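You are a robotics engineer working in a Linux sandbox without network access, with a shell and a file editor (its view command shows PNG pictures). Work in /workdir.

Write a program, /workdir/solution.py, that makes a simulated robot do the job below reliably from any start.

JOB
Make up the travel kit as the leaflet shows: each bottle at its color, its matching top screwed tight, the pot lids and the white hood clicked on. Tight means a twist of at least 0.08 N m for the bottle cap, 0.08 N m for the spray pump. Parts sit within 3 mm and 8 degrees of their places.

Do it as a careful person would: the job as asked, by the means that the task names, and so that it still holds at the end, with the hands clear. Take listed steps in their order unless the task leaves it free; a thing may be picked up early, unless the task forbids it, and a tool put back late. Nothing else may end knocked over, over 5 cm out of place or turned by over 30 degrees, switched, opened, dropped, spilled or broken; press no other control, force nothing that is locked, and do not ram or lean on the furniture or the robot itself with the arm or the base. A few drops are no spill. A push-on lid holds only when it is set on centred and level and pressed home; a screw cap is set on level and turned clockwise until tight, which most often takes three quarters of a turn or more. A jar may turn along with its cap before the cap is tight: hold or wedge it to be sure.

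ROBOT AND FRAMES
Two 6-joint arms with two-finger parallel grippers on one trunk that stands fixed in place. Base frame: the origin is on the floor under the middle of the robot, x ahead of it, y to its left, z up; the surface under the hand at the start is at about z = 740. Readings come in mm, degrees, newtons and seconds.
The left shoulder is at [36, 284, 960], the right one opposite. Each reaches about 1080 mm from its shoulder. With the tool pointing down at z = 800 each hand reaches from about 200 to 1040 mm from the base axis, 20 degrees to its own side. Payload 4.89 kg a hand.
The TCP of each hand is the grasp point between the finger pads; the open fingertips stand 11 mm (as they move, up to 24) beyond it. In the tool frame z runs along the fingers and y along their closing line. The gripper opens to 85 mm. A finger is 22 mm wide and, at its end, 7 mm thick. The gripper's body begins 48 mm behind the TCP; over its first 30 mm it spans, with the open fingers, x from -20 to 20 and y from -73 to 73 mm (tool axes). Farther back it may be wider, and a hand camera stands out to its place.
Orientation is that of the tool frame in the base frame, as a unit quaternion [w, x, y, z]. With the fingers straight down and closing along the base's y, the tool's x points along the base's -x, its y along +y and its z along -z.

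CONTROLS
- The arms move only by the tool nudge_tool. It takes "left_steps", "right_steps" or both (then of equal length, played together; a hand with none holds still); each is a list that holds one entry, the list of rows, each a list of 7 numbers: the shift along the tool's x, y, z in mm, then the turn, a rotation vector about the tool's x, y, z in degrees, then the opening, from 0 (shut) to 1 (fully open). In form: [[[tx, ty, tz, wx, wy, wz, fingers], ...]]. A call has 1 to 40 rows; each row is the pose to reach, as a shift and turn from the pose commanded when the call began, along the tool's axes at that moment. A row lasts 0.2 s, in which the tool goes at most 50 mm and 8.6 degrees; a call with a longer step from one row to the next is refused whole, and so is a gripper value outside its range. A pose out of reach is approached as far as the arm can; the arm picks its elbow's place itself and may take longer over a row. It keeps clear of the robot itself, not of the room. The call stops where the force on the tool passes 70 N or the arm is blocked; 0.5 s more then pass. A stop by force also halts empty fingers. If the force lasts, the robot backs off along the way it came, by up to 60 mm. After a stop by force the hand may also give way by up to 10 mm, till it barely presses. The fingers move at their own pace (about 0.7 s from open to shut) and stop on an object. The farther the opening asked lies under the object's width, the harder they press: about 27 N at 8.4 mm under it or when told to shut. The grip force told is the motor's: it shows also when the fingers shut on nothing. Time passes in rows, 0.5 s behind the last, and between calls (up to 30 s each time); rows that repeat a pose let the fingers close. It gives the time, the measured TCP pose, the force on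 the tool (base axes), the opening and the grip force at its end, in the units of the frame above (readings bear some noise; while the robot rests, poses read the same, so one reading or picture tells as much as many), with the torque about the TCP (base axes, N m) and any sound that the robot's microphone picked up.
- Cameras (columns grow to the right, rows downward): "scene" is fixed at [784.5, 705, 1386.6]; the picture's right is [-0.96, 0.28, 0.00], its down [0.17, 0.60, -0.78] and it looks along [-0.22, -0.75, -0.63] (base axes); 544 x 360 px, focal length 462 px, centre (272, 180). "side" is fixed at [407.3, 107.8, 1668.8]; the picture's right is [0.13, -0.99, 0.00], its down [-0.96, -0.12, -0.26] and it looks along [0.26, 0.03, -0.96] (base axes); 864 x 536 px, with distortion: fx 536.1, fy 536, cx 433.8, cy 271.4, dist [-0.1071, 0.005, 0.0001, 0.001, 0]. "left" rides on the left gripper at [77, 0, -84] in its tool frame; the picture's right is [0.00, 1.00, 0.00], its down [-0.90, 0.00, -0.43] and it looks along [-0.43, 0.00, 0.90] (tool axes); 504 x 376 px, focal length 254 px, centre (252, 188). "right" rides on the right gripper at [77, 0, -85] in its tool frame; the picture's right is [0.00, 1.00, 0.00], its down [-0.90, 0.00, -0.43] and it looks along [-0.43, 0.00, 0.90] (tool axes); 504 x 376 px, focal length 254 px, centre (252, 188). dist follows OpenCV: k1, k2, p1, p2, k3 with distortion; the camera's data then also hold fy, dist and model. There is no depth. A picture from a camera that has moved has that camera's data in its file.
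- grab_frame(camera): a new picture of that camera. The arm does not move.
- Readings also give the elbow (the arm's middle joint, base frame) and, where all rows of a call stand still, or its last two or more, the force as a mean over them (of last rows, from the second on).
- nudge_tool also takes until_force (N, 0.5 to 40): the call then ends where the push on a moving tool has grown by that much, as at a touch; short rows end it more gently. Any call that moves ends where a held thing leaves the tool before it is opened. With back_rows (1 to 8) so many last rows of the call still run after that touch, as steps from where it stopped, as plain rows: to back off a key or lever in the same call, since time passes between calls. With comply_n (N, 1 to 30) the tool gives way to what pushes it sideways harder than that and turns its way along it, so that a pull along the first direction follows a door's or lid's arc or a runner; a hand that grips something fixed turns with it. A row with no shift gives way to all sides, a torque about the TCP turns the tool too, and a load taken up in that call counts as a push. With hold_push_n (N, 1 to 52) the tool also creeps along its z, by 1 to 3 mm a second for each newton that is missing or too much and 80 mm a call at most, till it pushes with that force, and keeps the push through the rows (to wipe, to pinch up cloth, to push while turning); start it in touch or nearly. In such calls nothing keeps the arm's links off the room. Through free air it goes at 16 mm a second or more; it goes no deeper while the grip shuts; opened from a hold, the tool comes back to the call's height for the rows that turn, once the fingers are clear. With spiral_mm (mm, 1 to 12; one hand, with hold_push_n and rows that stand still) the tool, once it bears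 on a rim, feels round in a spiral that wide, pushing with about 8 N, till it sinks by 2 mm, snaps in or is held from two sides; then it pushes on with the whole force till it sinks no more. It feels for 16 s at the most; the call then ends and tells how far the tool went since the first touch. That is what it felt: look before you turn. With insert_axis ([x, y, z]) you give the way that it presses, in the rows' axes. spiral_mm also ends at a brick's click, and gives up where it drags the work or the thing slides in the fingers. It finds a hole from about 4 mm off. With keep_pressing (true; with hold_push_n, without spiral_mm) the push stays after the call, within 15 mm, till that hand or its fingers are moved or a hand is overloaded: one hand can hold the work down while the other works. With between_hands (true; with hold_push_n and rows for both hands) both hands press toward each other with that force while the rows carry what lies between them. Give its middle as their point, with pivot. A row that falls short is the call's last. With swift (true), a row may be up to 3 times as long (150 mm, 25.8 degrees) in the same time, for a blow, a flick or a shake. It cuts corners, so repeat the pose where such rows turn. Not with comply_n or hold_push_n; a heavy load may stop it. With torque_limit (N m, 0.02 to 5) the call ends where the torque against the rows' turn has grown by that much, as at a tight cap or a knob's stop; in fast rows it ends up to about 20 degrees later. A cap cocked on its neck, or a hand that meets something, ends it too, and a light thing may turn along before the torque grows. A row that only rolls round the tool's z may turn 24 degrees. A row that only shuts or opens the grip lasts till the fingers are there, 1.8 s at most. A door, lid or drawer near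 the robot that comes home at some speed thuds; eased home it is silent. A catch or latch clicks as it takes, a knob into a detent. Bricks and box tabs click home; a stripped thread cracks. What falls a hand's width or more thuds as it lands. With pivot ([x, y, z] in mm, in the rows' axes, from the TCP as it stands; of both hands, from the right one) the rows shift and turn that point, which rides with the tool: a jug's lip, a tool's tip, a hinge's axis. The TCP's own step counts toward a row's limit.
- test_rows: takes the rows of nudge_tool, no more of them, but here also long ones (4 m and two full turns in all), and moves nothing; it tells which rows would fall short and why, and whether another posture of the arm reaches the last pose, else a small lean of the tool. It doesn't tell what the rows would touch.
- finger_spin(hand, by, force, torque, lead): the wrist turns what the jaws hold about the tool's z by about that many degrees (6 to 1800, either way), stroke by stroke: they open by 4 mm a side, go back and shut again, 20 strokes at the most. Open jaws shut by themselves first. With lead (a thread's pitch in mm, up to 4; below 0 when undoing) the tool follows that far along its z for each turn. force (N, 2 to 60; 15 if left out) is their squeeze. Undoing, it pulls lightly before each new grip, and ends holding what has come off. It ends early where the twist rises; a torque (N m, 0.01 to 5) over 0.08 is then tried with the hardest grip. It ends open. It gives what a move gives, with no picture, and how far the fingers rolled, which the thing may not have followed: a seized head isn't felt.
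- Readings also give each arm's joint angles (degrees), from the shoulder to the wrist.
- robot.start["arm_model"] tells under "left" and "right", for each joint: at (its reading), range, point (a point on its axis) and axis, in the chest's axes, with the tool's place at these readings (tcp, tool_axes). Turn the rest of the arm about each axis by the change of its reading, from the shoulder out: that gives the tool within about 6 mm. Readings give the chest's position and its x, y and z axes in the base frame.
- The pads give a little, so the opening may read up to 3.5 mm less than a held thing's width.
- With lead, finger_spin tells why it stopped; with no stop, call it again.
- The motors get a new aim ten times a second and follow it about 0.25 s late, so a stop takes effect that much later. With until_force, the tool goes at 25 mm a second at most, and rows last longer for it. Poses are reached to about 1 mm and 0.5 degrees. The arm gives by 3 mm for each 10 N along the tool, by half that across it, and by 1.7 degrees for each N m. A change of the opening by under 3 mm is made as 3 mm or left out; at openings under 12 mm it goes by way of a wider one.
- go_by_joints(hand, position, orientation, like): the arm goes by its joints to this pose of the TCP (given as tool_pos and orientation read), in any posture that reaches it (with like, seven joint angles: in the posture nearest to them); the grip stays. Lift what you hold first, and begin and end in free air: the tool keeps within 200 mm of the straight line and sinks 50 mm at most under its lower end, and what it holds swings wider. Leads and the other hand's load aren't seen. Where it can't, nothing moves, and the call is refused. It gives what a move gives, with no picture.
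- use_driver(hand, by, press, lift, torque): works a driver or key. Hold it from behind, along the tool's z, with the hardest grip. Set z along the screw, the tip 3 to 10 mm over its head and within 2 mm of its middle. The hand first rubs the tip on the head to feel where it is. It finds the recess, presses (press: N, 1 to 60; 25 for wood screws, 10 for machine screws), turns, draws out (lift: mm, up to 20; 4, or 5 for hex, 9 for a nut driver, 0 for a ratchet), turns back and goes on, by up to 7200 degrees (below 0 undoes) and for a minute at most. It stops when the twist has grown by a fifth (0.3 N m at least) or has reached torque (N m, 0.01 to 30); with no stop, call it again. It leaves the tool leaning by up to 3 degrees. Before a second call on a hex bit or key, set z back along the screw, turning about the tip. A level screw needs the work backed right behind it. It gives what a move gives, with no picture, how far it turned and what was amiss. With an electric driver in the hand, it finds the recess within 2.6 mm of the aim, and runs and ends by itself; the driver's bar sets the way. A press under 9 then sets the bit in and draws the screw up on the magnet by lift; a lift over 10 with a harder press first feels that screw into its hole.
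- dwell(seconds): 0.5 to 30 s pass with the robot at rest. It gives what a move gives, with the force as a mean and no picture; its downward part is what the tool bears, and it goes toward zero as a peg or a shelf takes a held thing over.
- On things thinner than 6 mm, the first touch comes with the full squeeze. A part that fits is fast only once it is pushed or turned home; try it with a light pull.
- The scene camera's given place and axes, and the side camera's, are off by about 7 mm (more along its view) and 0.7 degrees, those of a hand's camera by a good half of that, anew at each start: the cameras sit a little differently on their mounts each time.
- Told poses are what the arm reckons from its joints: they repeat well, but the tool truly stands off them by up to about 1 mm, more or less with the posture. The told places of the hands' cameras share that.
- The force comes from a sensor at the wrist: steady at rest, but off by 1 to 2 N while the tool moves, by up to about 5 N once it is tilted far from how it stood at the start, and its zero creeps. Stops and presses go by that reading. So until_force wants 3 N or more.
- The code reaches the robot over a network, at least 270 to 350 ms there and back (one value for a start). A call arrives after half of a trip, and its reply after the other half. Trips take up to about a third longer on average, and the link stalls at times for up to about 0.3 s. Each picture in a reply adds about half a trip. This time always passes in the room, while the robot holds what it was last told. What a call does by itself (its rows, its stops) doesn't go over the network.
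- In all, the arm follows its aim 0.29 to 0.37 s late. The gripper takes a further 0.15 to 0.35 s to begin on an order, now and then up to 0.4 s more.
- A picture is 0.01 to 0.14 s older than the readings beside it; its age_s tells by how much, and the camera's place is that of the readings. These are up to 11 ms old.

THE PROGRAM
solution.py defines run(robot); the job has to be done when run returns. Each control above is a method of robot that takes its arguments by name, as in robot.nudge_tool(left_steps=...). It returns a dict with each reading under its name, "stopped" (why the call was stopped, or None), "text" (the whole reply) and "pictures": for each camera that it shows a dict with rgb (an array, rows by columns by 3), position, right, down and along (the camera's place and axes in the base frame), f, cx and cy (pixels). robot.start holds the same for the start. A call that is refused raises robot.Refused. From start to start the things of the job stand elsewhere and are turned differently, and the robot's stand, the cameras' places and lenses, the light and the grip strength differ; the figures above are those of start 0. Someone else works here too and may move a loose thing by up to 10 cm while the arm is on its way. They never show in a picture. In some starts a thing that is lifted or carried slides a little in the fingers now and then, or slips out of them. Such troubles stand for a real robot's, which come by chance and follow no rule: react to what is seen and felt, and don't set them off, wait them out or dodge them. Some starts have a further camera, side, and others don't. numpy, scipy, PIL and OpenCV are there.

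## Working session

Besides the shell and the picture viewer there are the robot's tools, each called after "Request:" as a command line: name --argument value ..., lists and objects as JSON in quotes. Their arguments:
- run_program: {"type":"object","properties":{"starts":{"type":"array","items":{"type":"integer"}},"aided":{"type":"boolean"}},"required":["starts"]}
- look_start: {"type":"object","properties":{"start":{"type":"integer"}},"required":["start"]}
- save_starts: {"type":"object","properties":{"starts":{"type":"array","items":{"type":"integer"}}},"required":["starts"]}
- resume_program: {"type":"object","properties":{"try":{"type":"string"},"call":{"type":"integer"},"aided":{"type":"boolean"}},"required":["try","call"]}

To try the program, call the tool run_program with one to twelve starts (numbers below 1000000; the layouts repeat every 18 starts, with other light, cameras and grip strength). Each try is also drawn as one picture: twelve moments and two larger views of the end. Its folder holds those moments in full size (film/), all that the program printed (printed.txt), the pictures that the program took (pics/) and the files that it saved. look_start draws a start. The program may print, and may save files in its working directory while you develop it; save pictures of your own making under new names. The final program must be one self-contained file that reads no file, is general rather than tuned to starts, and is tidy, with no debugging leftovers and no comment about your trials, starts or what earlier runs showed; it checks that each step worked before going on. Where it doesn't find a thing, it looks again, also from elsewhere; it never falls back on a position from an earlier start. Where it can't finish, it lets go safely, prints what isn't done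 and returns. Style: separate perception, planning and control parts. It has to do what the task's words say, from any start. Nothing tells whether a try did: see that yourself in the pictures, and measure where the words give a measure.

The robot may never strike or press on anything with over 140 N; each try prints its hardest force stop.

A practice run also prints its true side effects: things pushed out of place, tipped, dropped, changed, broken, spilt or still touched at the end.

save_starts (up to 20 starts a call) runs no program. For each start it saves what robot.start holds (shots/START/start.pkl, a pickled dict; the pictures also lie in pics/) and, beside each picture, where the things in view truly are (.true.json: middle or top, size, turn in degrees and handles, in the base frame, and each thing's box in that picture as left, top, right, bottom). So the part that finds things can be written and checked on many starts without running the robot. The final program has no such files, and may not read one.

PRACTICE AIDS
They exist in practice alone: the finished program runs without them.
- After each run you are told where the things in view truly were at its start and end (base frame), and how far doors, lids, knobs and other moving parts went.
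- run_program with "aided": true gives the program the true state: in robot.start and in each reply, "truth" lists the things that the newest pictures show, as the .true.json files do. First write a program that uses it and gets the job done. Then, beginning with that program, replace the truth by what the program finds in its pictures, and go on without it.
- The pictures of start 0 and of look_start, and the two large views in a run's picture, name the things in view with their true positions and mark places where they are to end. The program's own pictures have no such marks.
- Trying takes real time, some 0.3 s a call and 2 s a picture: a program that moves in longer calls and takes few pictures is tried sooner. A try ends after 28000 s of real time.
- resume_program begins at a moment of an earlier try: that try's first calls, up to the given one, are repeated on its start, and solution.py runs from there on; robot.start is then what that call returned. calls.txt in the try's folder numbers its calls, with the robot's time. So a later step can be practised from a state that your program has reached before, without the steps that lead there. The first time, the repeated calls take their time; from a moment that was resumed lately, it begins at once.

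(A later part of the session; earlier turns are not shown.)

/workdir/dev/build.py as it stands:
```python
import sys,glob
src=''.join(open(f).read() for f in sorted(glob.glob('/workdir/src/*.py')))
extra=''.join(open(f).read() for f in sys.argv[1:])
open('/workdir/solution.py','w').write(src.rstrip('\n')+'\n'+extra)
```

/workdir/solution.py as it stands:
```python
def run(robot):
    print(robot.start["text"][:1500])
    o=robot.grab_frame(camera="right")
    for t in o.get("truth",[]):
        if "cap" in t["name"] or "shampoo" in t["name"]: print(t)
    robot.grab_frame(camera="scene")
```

```bash
cd /workdir; python3 dev/build.py dev/hook.py; for f in $(grep -l " seek " runs/02[5-9]*/log.txt runs/03*/log.txt); do echo "== $f"; grep -B6 -A2 " seek " $f | grep -v "caddy e\|^--" | cut -c1-210; done | head -120
```

```text
== runs/025_start52/log.txt
[114 1830]   track funnel True e0.82 c0.96 s0.7 d [-0.2 -0.  -0. ] err [-0.5  0.4 -2.2] tilt 69
[116 1835]   inhand e0.85 c0.98 s0.7 (([0.3, 0. , 0.4]), ([-0. ,  0.8,  0. ]), 'err [-0.9 -0.8 -1.5] tilt 1', 'err [-0.8 -0.8 -2. ] tilt 1')
[116 1835]   carried err [-0.8 -0.9 -1.5] tilt 1
[119 1840]   feel 4 True above goal [ 0.3  0.2 21.9] F [-1.2  1.9  1. ]
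[120 1846]     nudge_tool ['the left tool went since the first touch: [-1.5, -0.5, -15.0]', 'stopped in row 3 (left hand): it sank and bears again, or is held from two sides; the commanded pose is now th']
[120 1846]   seek 3.5 z 806.7
[123 1849]   track funnel confirm e0.80 c0.98 s0.8 d [-0.2  1.   0. ] err [-0.5  0.8 -1.9] tilt 0
[129 1862] inspect teal cap [-0.6 -0.5  0.4] 0.66 s3.0; yellow cap [-0.1 -0.7  0.5] 0.64 s3.0; hood [-0.1 -0.9  0.3] 0.78 s2.8; pot lid [-0.8 -0.4  0.3] 0.82 s3.0; pot lid [-0.7  0.   0.5] 0.81 s3.0; funnel [-0
== runs/027_start102/log.txt
[52 128]   track teal bottle True e0.54 c0.68 s0.7 d [0.9 1.6 0. ] err [ 1.5  2.2 -0.5] tilt 0
[54 133]   inhand e0.68 c0.92 s0.7 (([-0.1, -0.5, -0. ]), ([-0. , -0.1, -0.1]), 'err [ 2.  -1.4  0.9] tilt 0', 'err [ 1.7 -1.8  0.9] tilt 0')
[54 133]   carried err [ 2.6 -2.3 -0.6] tilt 0
[57 139]   feel 4 True above goal [ 0.5  0.3 25.7] F [-0.4  0.2 -0.7]
[58 143]     nudge_tool ['the right tool went since the first touch: [0.5, -0.4, -17.8]', 'stopped in row 3 (right hand): it sank and bears again, or is held from two sides; the commanded pose is now t']
[58 143]   seek 3.5 z 806.0
[61 146]   track teal bottle confirm e0.63 c0.87 s0.8 d [-0.4  0.   0. ] err [ 1.  -1.2 -0.5] tilt 0
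[61 146] PLAN yellow bottle 0.2s direct cost 1.3 arm 1 w 34 open 49 lean/yaw [(0, 124), (0, -135)] tip [ 0.   0.  36.5]
[68 158]   track yellow bottle True e0.68 c0.92 s0.7 d [ 0.7 -1.5  0. ] err [ 1.8 -2.8 -0.4] tilt 0
[70 163]   inhand e0.68 c0.80 s0.7 (([ 0.3,  0.4, -0. ]), ([0.1, 0. , 0.1]), 'err [2.1 0.9 1.3] tilt 0', 'err [1.6 1.  1.3] tilt 0')
[70 163]   carried err [ 2.5  1.5 -0.1] tilt 0
[73 169]   feel 4 True above goal [ 1.   0.4 26.8] F [0.9 1.1 0.9]
[74 174]     nudge_tool ['the right tool went since the first touch: [2.0, 0.3, -20.2]', 'stopped in row 3 (right hand): it sank and bears again, or is held from two sides; the commanded pose is now t']
[74 174]   seek 3.5 z 805.3
[77 177]   track yellow bottle confirm e0.70 c0.79 s0.8 d [ 0.3 -0.6  0. ] err [-0.3 -0.3 -0.5] tilt 0
[77 177] PLAN pink bottle 0.2s direct cost 1.3 arm 1 w 34 open 49 lean/yaw [(0, 53), (0, -135)] tip [ 0.   0.  36.5]
[86 194]   track pink bottle True e0.55 c0.85 s0.7 d [-0.6 -0.2  0. ] err [-2.4 -2.3 -0.4] tilt 0
[89 202]   inhand e0.65 c0.81 s0.7 (([1.2, 0.5, 0.2]), ([ 0.1, -0.2,  0.1]), 'err [2.5 1.  1.4] tilt 0', 'err [1.2 0.5 1.2] tilt 0')
[89 202]   carried err [1.4 1.1 0.1] tilt 0
[92 208]   feel 4 True above goal [ 0.5  0.5 24.1] F [0.5 0.1 0.9]
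[93 215]     nudge_tool ['the right tool went since the first touch: [-0.3, 1.6, -18.0]', 'stopped in row 3 (right hand): it sank and bears again, or is held from two sides; the commanded pose is now t']
[93 215]   seek 3.5 z 806.4
[96 218]   track pink bottle confirm e0.68 c0.85 s0.8 d [-1.6  0.2  0. ] err [-0.4  0.1 -0.5] tilt 0
[96 218] PLAN teal cap 0.1s direct cost 2.8 arm 1 w 27 open 42 lean/yaw [(0, 157), (0, 128)] tip [0.  0.  6.5]
[255 595]   inhand e0.72 c0.99 s0.5 (([ 1. , -0.1, -0. ]), ([ 0. , -1.1,  0. ]), 'err [ 2.5 -1.7 -0.1] tilt 0', 'err [ 1.7 -1.2 -0. ] tilt 0')
[255 595]   carried err [ 2.7 -2.  -0.6] tilt 0
[255 595]   track yellow bottle True e0.75 c0.93 s0.8 d [-0.2 -0.1  0. ] err [ 0.4 -0.9 -0.5] tilt 0
[258 601]   feel 4 True above goal [ 0.  -0.2 14.8] F [ 0.2 -0.5 -0.4]
[259 619]     nudge_tool ['the right tool went since the first touch: [-0.3, -0.1, -1.3]']
[259 619]   seek 3.5 z 846.8
[263 625]   track yellow cap confirm e0.67 c0.99 s1.0 d [-0.4  1.1  0. ] err [ 1.   0.2 -2. ] tilt 0
[265 630]   feel 5 False above goal [-0.3 -0.2 -0.1] F [ 0.3 -0.6  0.6]
[283 722]   inhand e0.72 c0.79 s0.7 (([-0., -0., -0.]), ([-0. ,  0.4,  0. ]), 'err [-0.2 -1.1  2.5] tilt 1', 'err [-0.2 -1.2  2.5] tilt 1')
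[283 722]   carried err [ 0.3 -1.4  2.7] tilt 1
[283 722]   track pink bottle True e0.62 c0.92 s0.8 d [ 2.7 -2.4  0. ] err [ 2.5 -2.5 -0.5] tilt 0
[286 733]   feel 4 True above goal [-0.   0.2 20.8] F [ 0.5 -0.9  2.3]
[287 750]     nudge_tool ['the right tool went since the first touch: [-0.1, 0.7, -5.7]']
[287 750]   seek 3.5 z 841.7
[291 758]   track spray pump confirm e0.69 c0.90 s0.6 d [-0.5  2.1  0. ] err [ 1.  -0.4 -1.7] tilt 0
[293 763]   feel 5 False above goal [ 0.1 -0.2 -0. ] F [ 0.4 -0.4  0.2]
[463 1130]   track pot True e0.54 c0.97 s0.6 d [-1.7 -2.5  0. ] err [-1.7 -2.8 -0.5] tilt 0
[465 1134]   inhand e0.75 c0.98 s0.6 (([ 0.9, -0. , -0.1]), ([-0. , -0.1, -0. ]), 'err [ 0.6 -2.2  0.4] tilt 0', 'err [ 0.1 -1.5  0.5] tilt 0')
[465 1134]   carried err [ 1.5 -2.9 -0.9] tilt 0
[468 1140]   feel 4 True above goal [ 0.4 -0.  16.2] F [ 0.  -0.7 -0.1]
[469 1145]     nudge_tool ['the right tool went since the first touch: [-0.4, -2.2, -9.6]', 'stopped in row 3 (right hand): it sank and bears again, or is held from two sides; the commanded pose is now t']
[469 1145]   seek 3.5 z 793.3
[472 1148]   track pot confirm e0.77 c0.93 s0.7 d [-1.8 -0.5  0. ] err [ 0.5 -1.2 -0.2] tilt 0
[472 1148] PLAN pot lid 0.2s direct cost 3.3 arm 1 w 40 open 54 lean/yaw [(0, -67), (0, 133)] tip [0.  0.  2.5]
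== runs/027_start104/log.txt
[50 118]   track teal bottle True e0.64 c0.91 s0.7 d [0.1 0.7 0. ] err [ 1.8 -0.2 -0.6] tilt 0
[52 122]   inhand e0.68 c0.91 s0.7 (([0.2, 0.1, 0.4]), ([ 0. ,  0.7, -0. ]), 'err [ 2.1 -0.5 -0.6] tilt 0', 'err [ 2.1 -0.4 -0.9] tilt 0')
[52 122]   carried err [ 1.9 -0.7 -0.5] tilt 0
[55 128]   feel 4 True above goal [ 0.2 -0.2 24.1] F [ 0.1 -0.2  1.4]
[56 132]     nudge_tool ['the left tool went since the first touch: [0.5, -0.9, -17.8]', 'stopped in row 3 (left hand): it sank and bears again, or is held from two sides; the commanded pose is now th']
[56 132]   seek 3.5 z 809.4
[59 136]   track teal bottle confirm e0.59 c0.88 s0.8 d [ 0.3 -0.2  0. ] err [ 1.3 -0.  -0.6] tilt 0
[59 136] PLAN yellow bottle 0.2s direct cost 1.3 arm 0 w 34 open 49 lean/yaw [(0, 33), (0, 45)] tip [ 0.   0.  36.5]
[67 150]   track yellow bottle True e0.65 c0.79 s0.7 d [-0.1 -0.1 -0. ] err [-1.2 -0.6 -0.6] tilt 0
[69 154]   inhand e0.64 c0.85 s0.7 (([-0.1,  0.1, -0. ]), ([-0. ,  0.8,  0. ]), 'err [-0.4 -1.1 -0.7] tilt 0', 'err [-0.4 -1.2 -0.7] tilt 0')
[69 154]   carried err [-0.4 -1.1 -0.8] tilt 0
[72 160]   feel 4 True above goal [-0.4 -0.1 26.1] F [-0.2 -0.2  0.1]
[73 165]     nudge_tool ['the left tool went since the first touch: [-1.5, -0.4, -17.9]', 'stopped in row 3 (left hand): it sank and bears again, or is held from two sides; the commanded pose is now th']
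[73 165]   seek 3.5 z 805.5
[76 169]   track yellow bottle confirm e0.60 c0.83 s0.8 d [-0.6  0.5  0. ] err [ 0.6  0.9 -0.6] tilt 0
[76 169] PLAN pink bottle 0.2s direct cost 1.3 arm 0 w 34 open 49 lean/yaw [(0, 30), (0, -135)] tip [ 0.   0.  36.5]
[84 182]   track pink bottle True e0.61 c0.79 s0.7 d [-0.  0.  0.] err [-1.2 -0.9 -0.6] tilt 0
[87 191]   inhand e0.56 c0.80 s0.7 (([-1.4,  0.4, -0. ]), ([0.1, 0.5, 0. ]), 'err [ 1.5  1.4 -0.6] tilt 0', 'err [ 2.1  2.7 -0.5] tilt 0')
[87 191]   carried err [ 2.   2.6 -0.4] tilt 0
[90 197]   feel 4 True above goal [ 0.4  0.1 23.9] F [ 0.4 -0.2  0.6]
[91 201]     nudge_tool ['the left tool went since the first touch: [0.1, 1.2, -17.9]', 'stopped in row 3 (left hand): it sank and bears again, or is held from two sides; the commanded pose is now th']
[91 201]   seek 3.5 z 805.6
[94 205]   track pink bottle confirm e0.60 c0.83 s0.8 d [-0.2  0.4  0. ] err [ 1.1  1.7 -0.6] tilt 0
[94 205] PLAN teal cap 0.1s direct cost 2.8 arm 0 w 27 open 42 lean/yaw [(0, -137), (0, 138)] tip [0.  0.  6.5]
[103 222]   inhand e0.77 c0.98 s0.5 (([0. , 0.1, 0.4]), ([-0. ,  1.6,  0. ]), 'err [ 1.8 -1.1 -0.7] tilt 0', 'err [ 1.8 -1.  -1.1] tilt 0')
[103 222]   carried err [ 1.8 -1.2 -0.7] tilt 0
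[103 222]   track teal bottle True e0.58 c0.94 s0.8 d [ 0.4 -0.1  0. ] err [ 0.8  1.3 -0.6] tilt 0
[106 227]   feel 4 True above goal [ 0.5 -0.6 16. ] F [ 0.8 -0.3  1.3]
[107 245]     nudge_tool ['the left tool went since the first touch: [0.1, -0.8, -1.6]']
[107 245]   seek 3.5 z 846.1
[111 251]   track teal cap confirm e0.60 c0.99 s1.0 d [-0.   0.7  0. ] err [ 1.8  1.1 -2.1] tilt 0
[113 256]   feel 5 False above goal [-0.5  0.   0.5] F [ 0.4 -0.4  0.9]
[132 347]   inhand e0.70 c0.98 s0.5 (([1. , 0.1, 0.2]), ([-0. ,  0.9,  0. ]), 'err [ 1.7 -1.  -0.5] tilt 0', 'err [ 1.1 -0.2 -0.7] tilt 0')
[132 347]   carried err [ 1.8 -1.1 -0.7] tilt 0
[132 347]   track yellow bottle True e0.58 c0.98 s0.8 d [ 1.3 -1.1  0. ] err [ 1.7  0.3 -0.6] tilt 0
[135 353]   feel 4 True above goal [ 0.5 -0.3 15.9] F [ 0.2 -0.2  1.1]
[136 370]     nudge_tool ['the left tool went since the first touch: [0.2, 0.2, -4.4]']
[136 370]   seek 3.5 z 843.2
[140 377]   track yellow cap confirm e0.61 c0.99 s1.0 d [0.1 1.7 0. ] err [ 0.8  1.  -2.1] tilt 0
[142 382]   feel 5 False above goal [0.  0.2 0.2] F [ 0.2 -0.3  0.8]
[159 468]   inhand e0.68 c0.64 s0.7 (([-0.6,  0.1,  0.3]), ([ 0. ,  1.3, -0. ]), 'err [1.7 0.6 0.3] tilt 1', 'err [2.4 0.7 0.6] tilt 1')
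[159 468]   carried err [1.9 0.5 0.2] tilt 1
[159 468]   track pink bottle True e0.49 c0.86 s0.7 d [ 1.5 -0.7  0. ] err [ 1.9  0.3 -0.6] tilt 0
[162 479]   feel 4 True above goal [ 0.1 -0.3 13.7] F [ 0.4 -0.7  1.8]
[163 497]     nudge_tool ['the left tool went since the first touch: [1.0, -0.2, -0.6]']
[163 497]   seek 3.5 z 841.7
[167 504]   track spray pump confirm e0.56 c0.90 s0.6 d [-0.2 -0.3  0. ] err [ 1.7  0.9 -1.8] tilt 0
[169 509]   feel 5 False above goal [ 0.1 -0.5 -0.8] F [ 1.  -0.4  0.3]
[205 633]   track pot True e0.68 c0.70 s0.6 d [0.2 0.8 0. ] err [ 1.   2.4 -0.2] tilt 0
[207 639]   inhand e0.73 c0.94 s0.6 (([ 0.7,  0.3, -0.1]), ([ 0. ,  0.2, -0. ]), 'err [ 1.2 -1.3 -0.7] tilt 0', 'err [ 1.  -0.5 -0.6] tilt 0')
[207 639]   carried err [ 1.3 -1.6 -1. ] tilt 0
[210 644]   feel 4 True above goal [ 0.3 -0.5 14.9] F [ 0.4 -0.4  0.2]
[211 652]     nudge_tool ['the left tool went since the first touch: [1.3, -3.1, -0.2]', 'stopped in row 3 (left hand): it sank and bears again, or is held from two sides; the commanded pose is now th']
[211 652]   seek 3.5 z 792.3
[214 655]   track pot confirm e0.73 c0.92 s0.7 d [ 0.9 -0.7  0. ] err [ 1.2  1.3 -0.3] tilt 0
[214 655] PLAN pot 0.1s direct cost 3.1 arm 0 w 37 open 52 lean/yaw [(0, -60), (0, 134)] tip [ 0.   0.  12.5]
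[283 789]   track funnel True e0.51 c0.93 s0.6 d [ 1.2 -1.3  0. ] err [ 1.7 -0.4 -0.6] tilt 2
[285 793]   inhand e0.56 c0.98 s0.6 (([ 0.7,  0.1, -0. ]), ([ 0. ,  0.6, -0. ]), 'err [ 0.9 -1.5 -0.5] tilt 2', 'err [ 0.9 -0.8 -0.5] tilt 2')
[285 793]   carried err [ 0.8 -1.8 -0.8] tilt 2
[288 799]   feel 4 True above goal [ 0.2 -0.1 20.6] F [ 0.  -0.6  1.1]
[289 804]     nudge_tool ['the left tool went since the first touch: [-1.2, -1.1, -15.2]', 'stopped in row 3 (left hand): it sank and bears again, or is held from two sides; the commanded pose is now th']
```

Request:
run_program --starts '[173]' --aided true

```text
start 173: the program ran to its end; ended at 833 s after 307 calls; force stops 0; side effects: none; picture: runs/037_start173/film.png
truly, at the start (base frame, mm): square shampoo bottle middle [864.0, -21.0, 779.0], turned -120.0 degrees; square lotion bottle middle [732.0, 47.0, 779.0], turned -72.0 degrees; square spray bottle middle [768.0, -16.0, 779.0], turned -104.0 degrees; little pot middle [681.0, 83.0, 753.0], turned 35.0 degrees; little pot middle [653.0, -6.0, 753.0], turned 154.0 degrees; little funnel middle [792.0, 123.0, 762.0], turned -167.0 degrees; bottle cap middle [481.0, -110.0, 748.0], turned 151.0 degrees; bottle cap middle [531.0, -220.0, 748.0], turned 78.0 degrees; spray pump middle [579.0, -323.0, 788.0], turned -135.0 degrees; pump hood middle [645.0, -286.0, 752.0], turned -136.0 degrees; pot lid middle [527.0, -70.0, 746.0], turned -94.0 degrees; pot lid middle [463.0, -184.0, 746.0], turned -148.0 degrees; travel kit leaflet middle [823.0, -287.0, 873.0], turned -135.0 degrees; kit caddy middle [684.0, -148.0, 754.0], turned -135.0 degrees; scrap tray middle [912.0, 52.0, 753.0], turned -135.0 degrees
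truly, at the end (base frame, mm): square shampoo bottle middle [740.0, -127.0, 785.0], turned -45.0 degrees; square lotion bottle middle [701.0, -165.0, 785.0], turned 43.0 degrees; square spray bottle middle [663.0, -203.0, 785.0], turned -48.0 degrees; little pot middle [624.0, -163.0, 771.0], turned -68.0 degrees; little pot middle [701.0, -88.0, 771.0], turned -62.0 degrees; little funnel middle [662.0, -125.0, 775.0], turned 141.0 degrees; bottle cap middle [740.0, -127.0, 821.0], turned 93.0 degrees; bottle cap middle [701.0, -165.0, 821.0], turned -43.0 degrees; spray pump middle [663.0, -203.0, 804.0], turned 176.0 degrees; pump hood middle [663.0, -203.0, 842.0], turned -179.0 degrees; pot lid middle [701.0, -88.0, 784.0], turned -150.0 degrees; pot lid middle [624.0, -163.0, 784.0], turned 141.0 degrees
The travel kit is made up.
cpu 22
```

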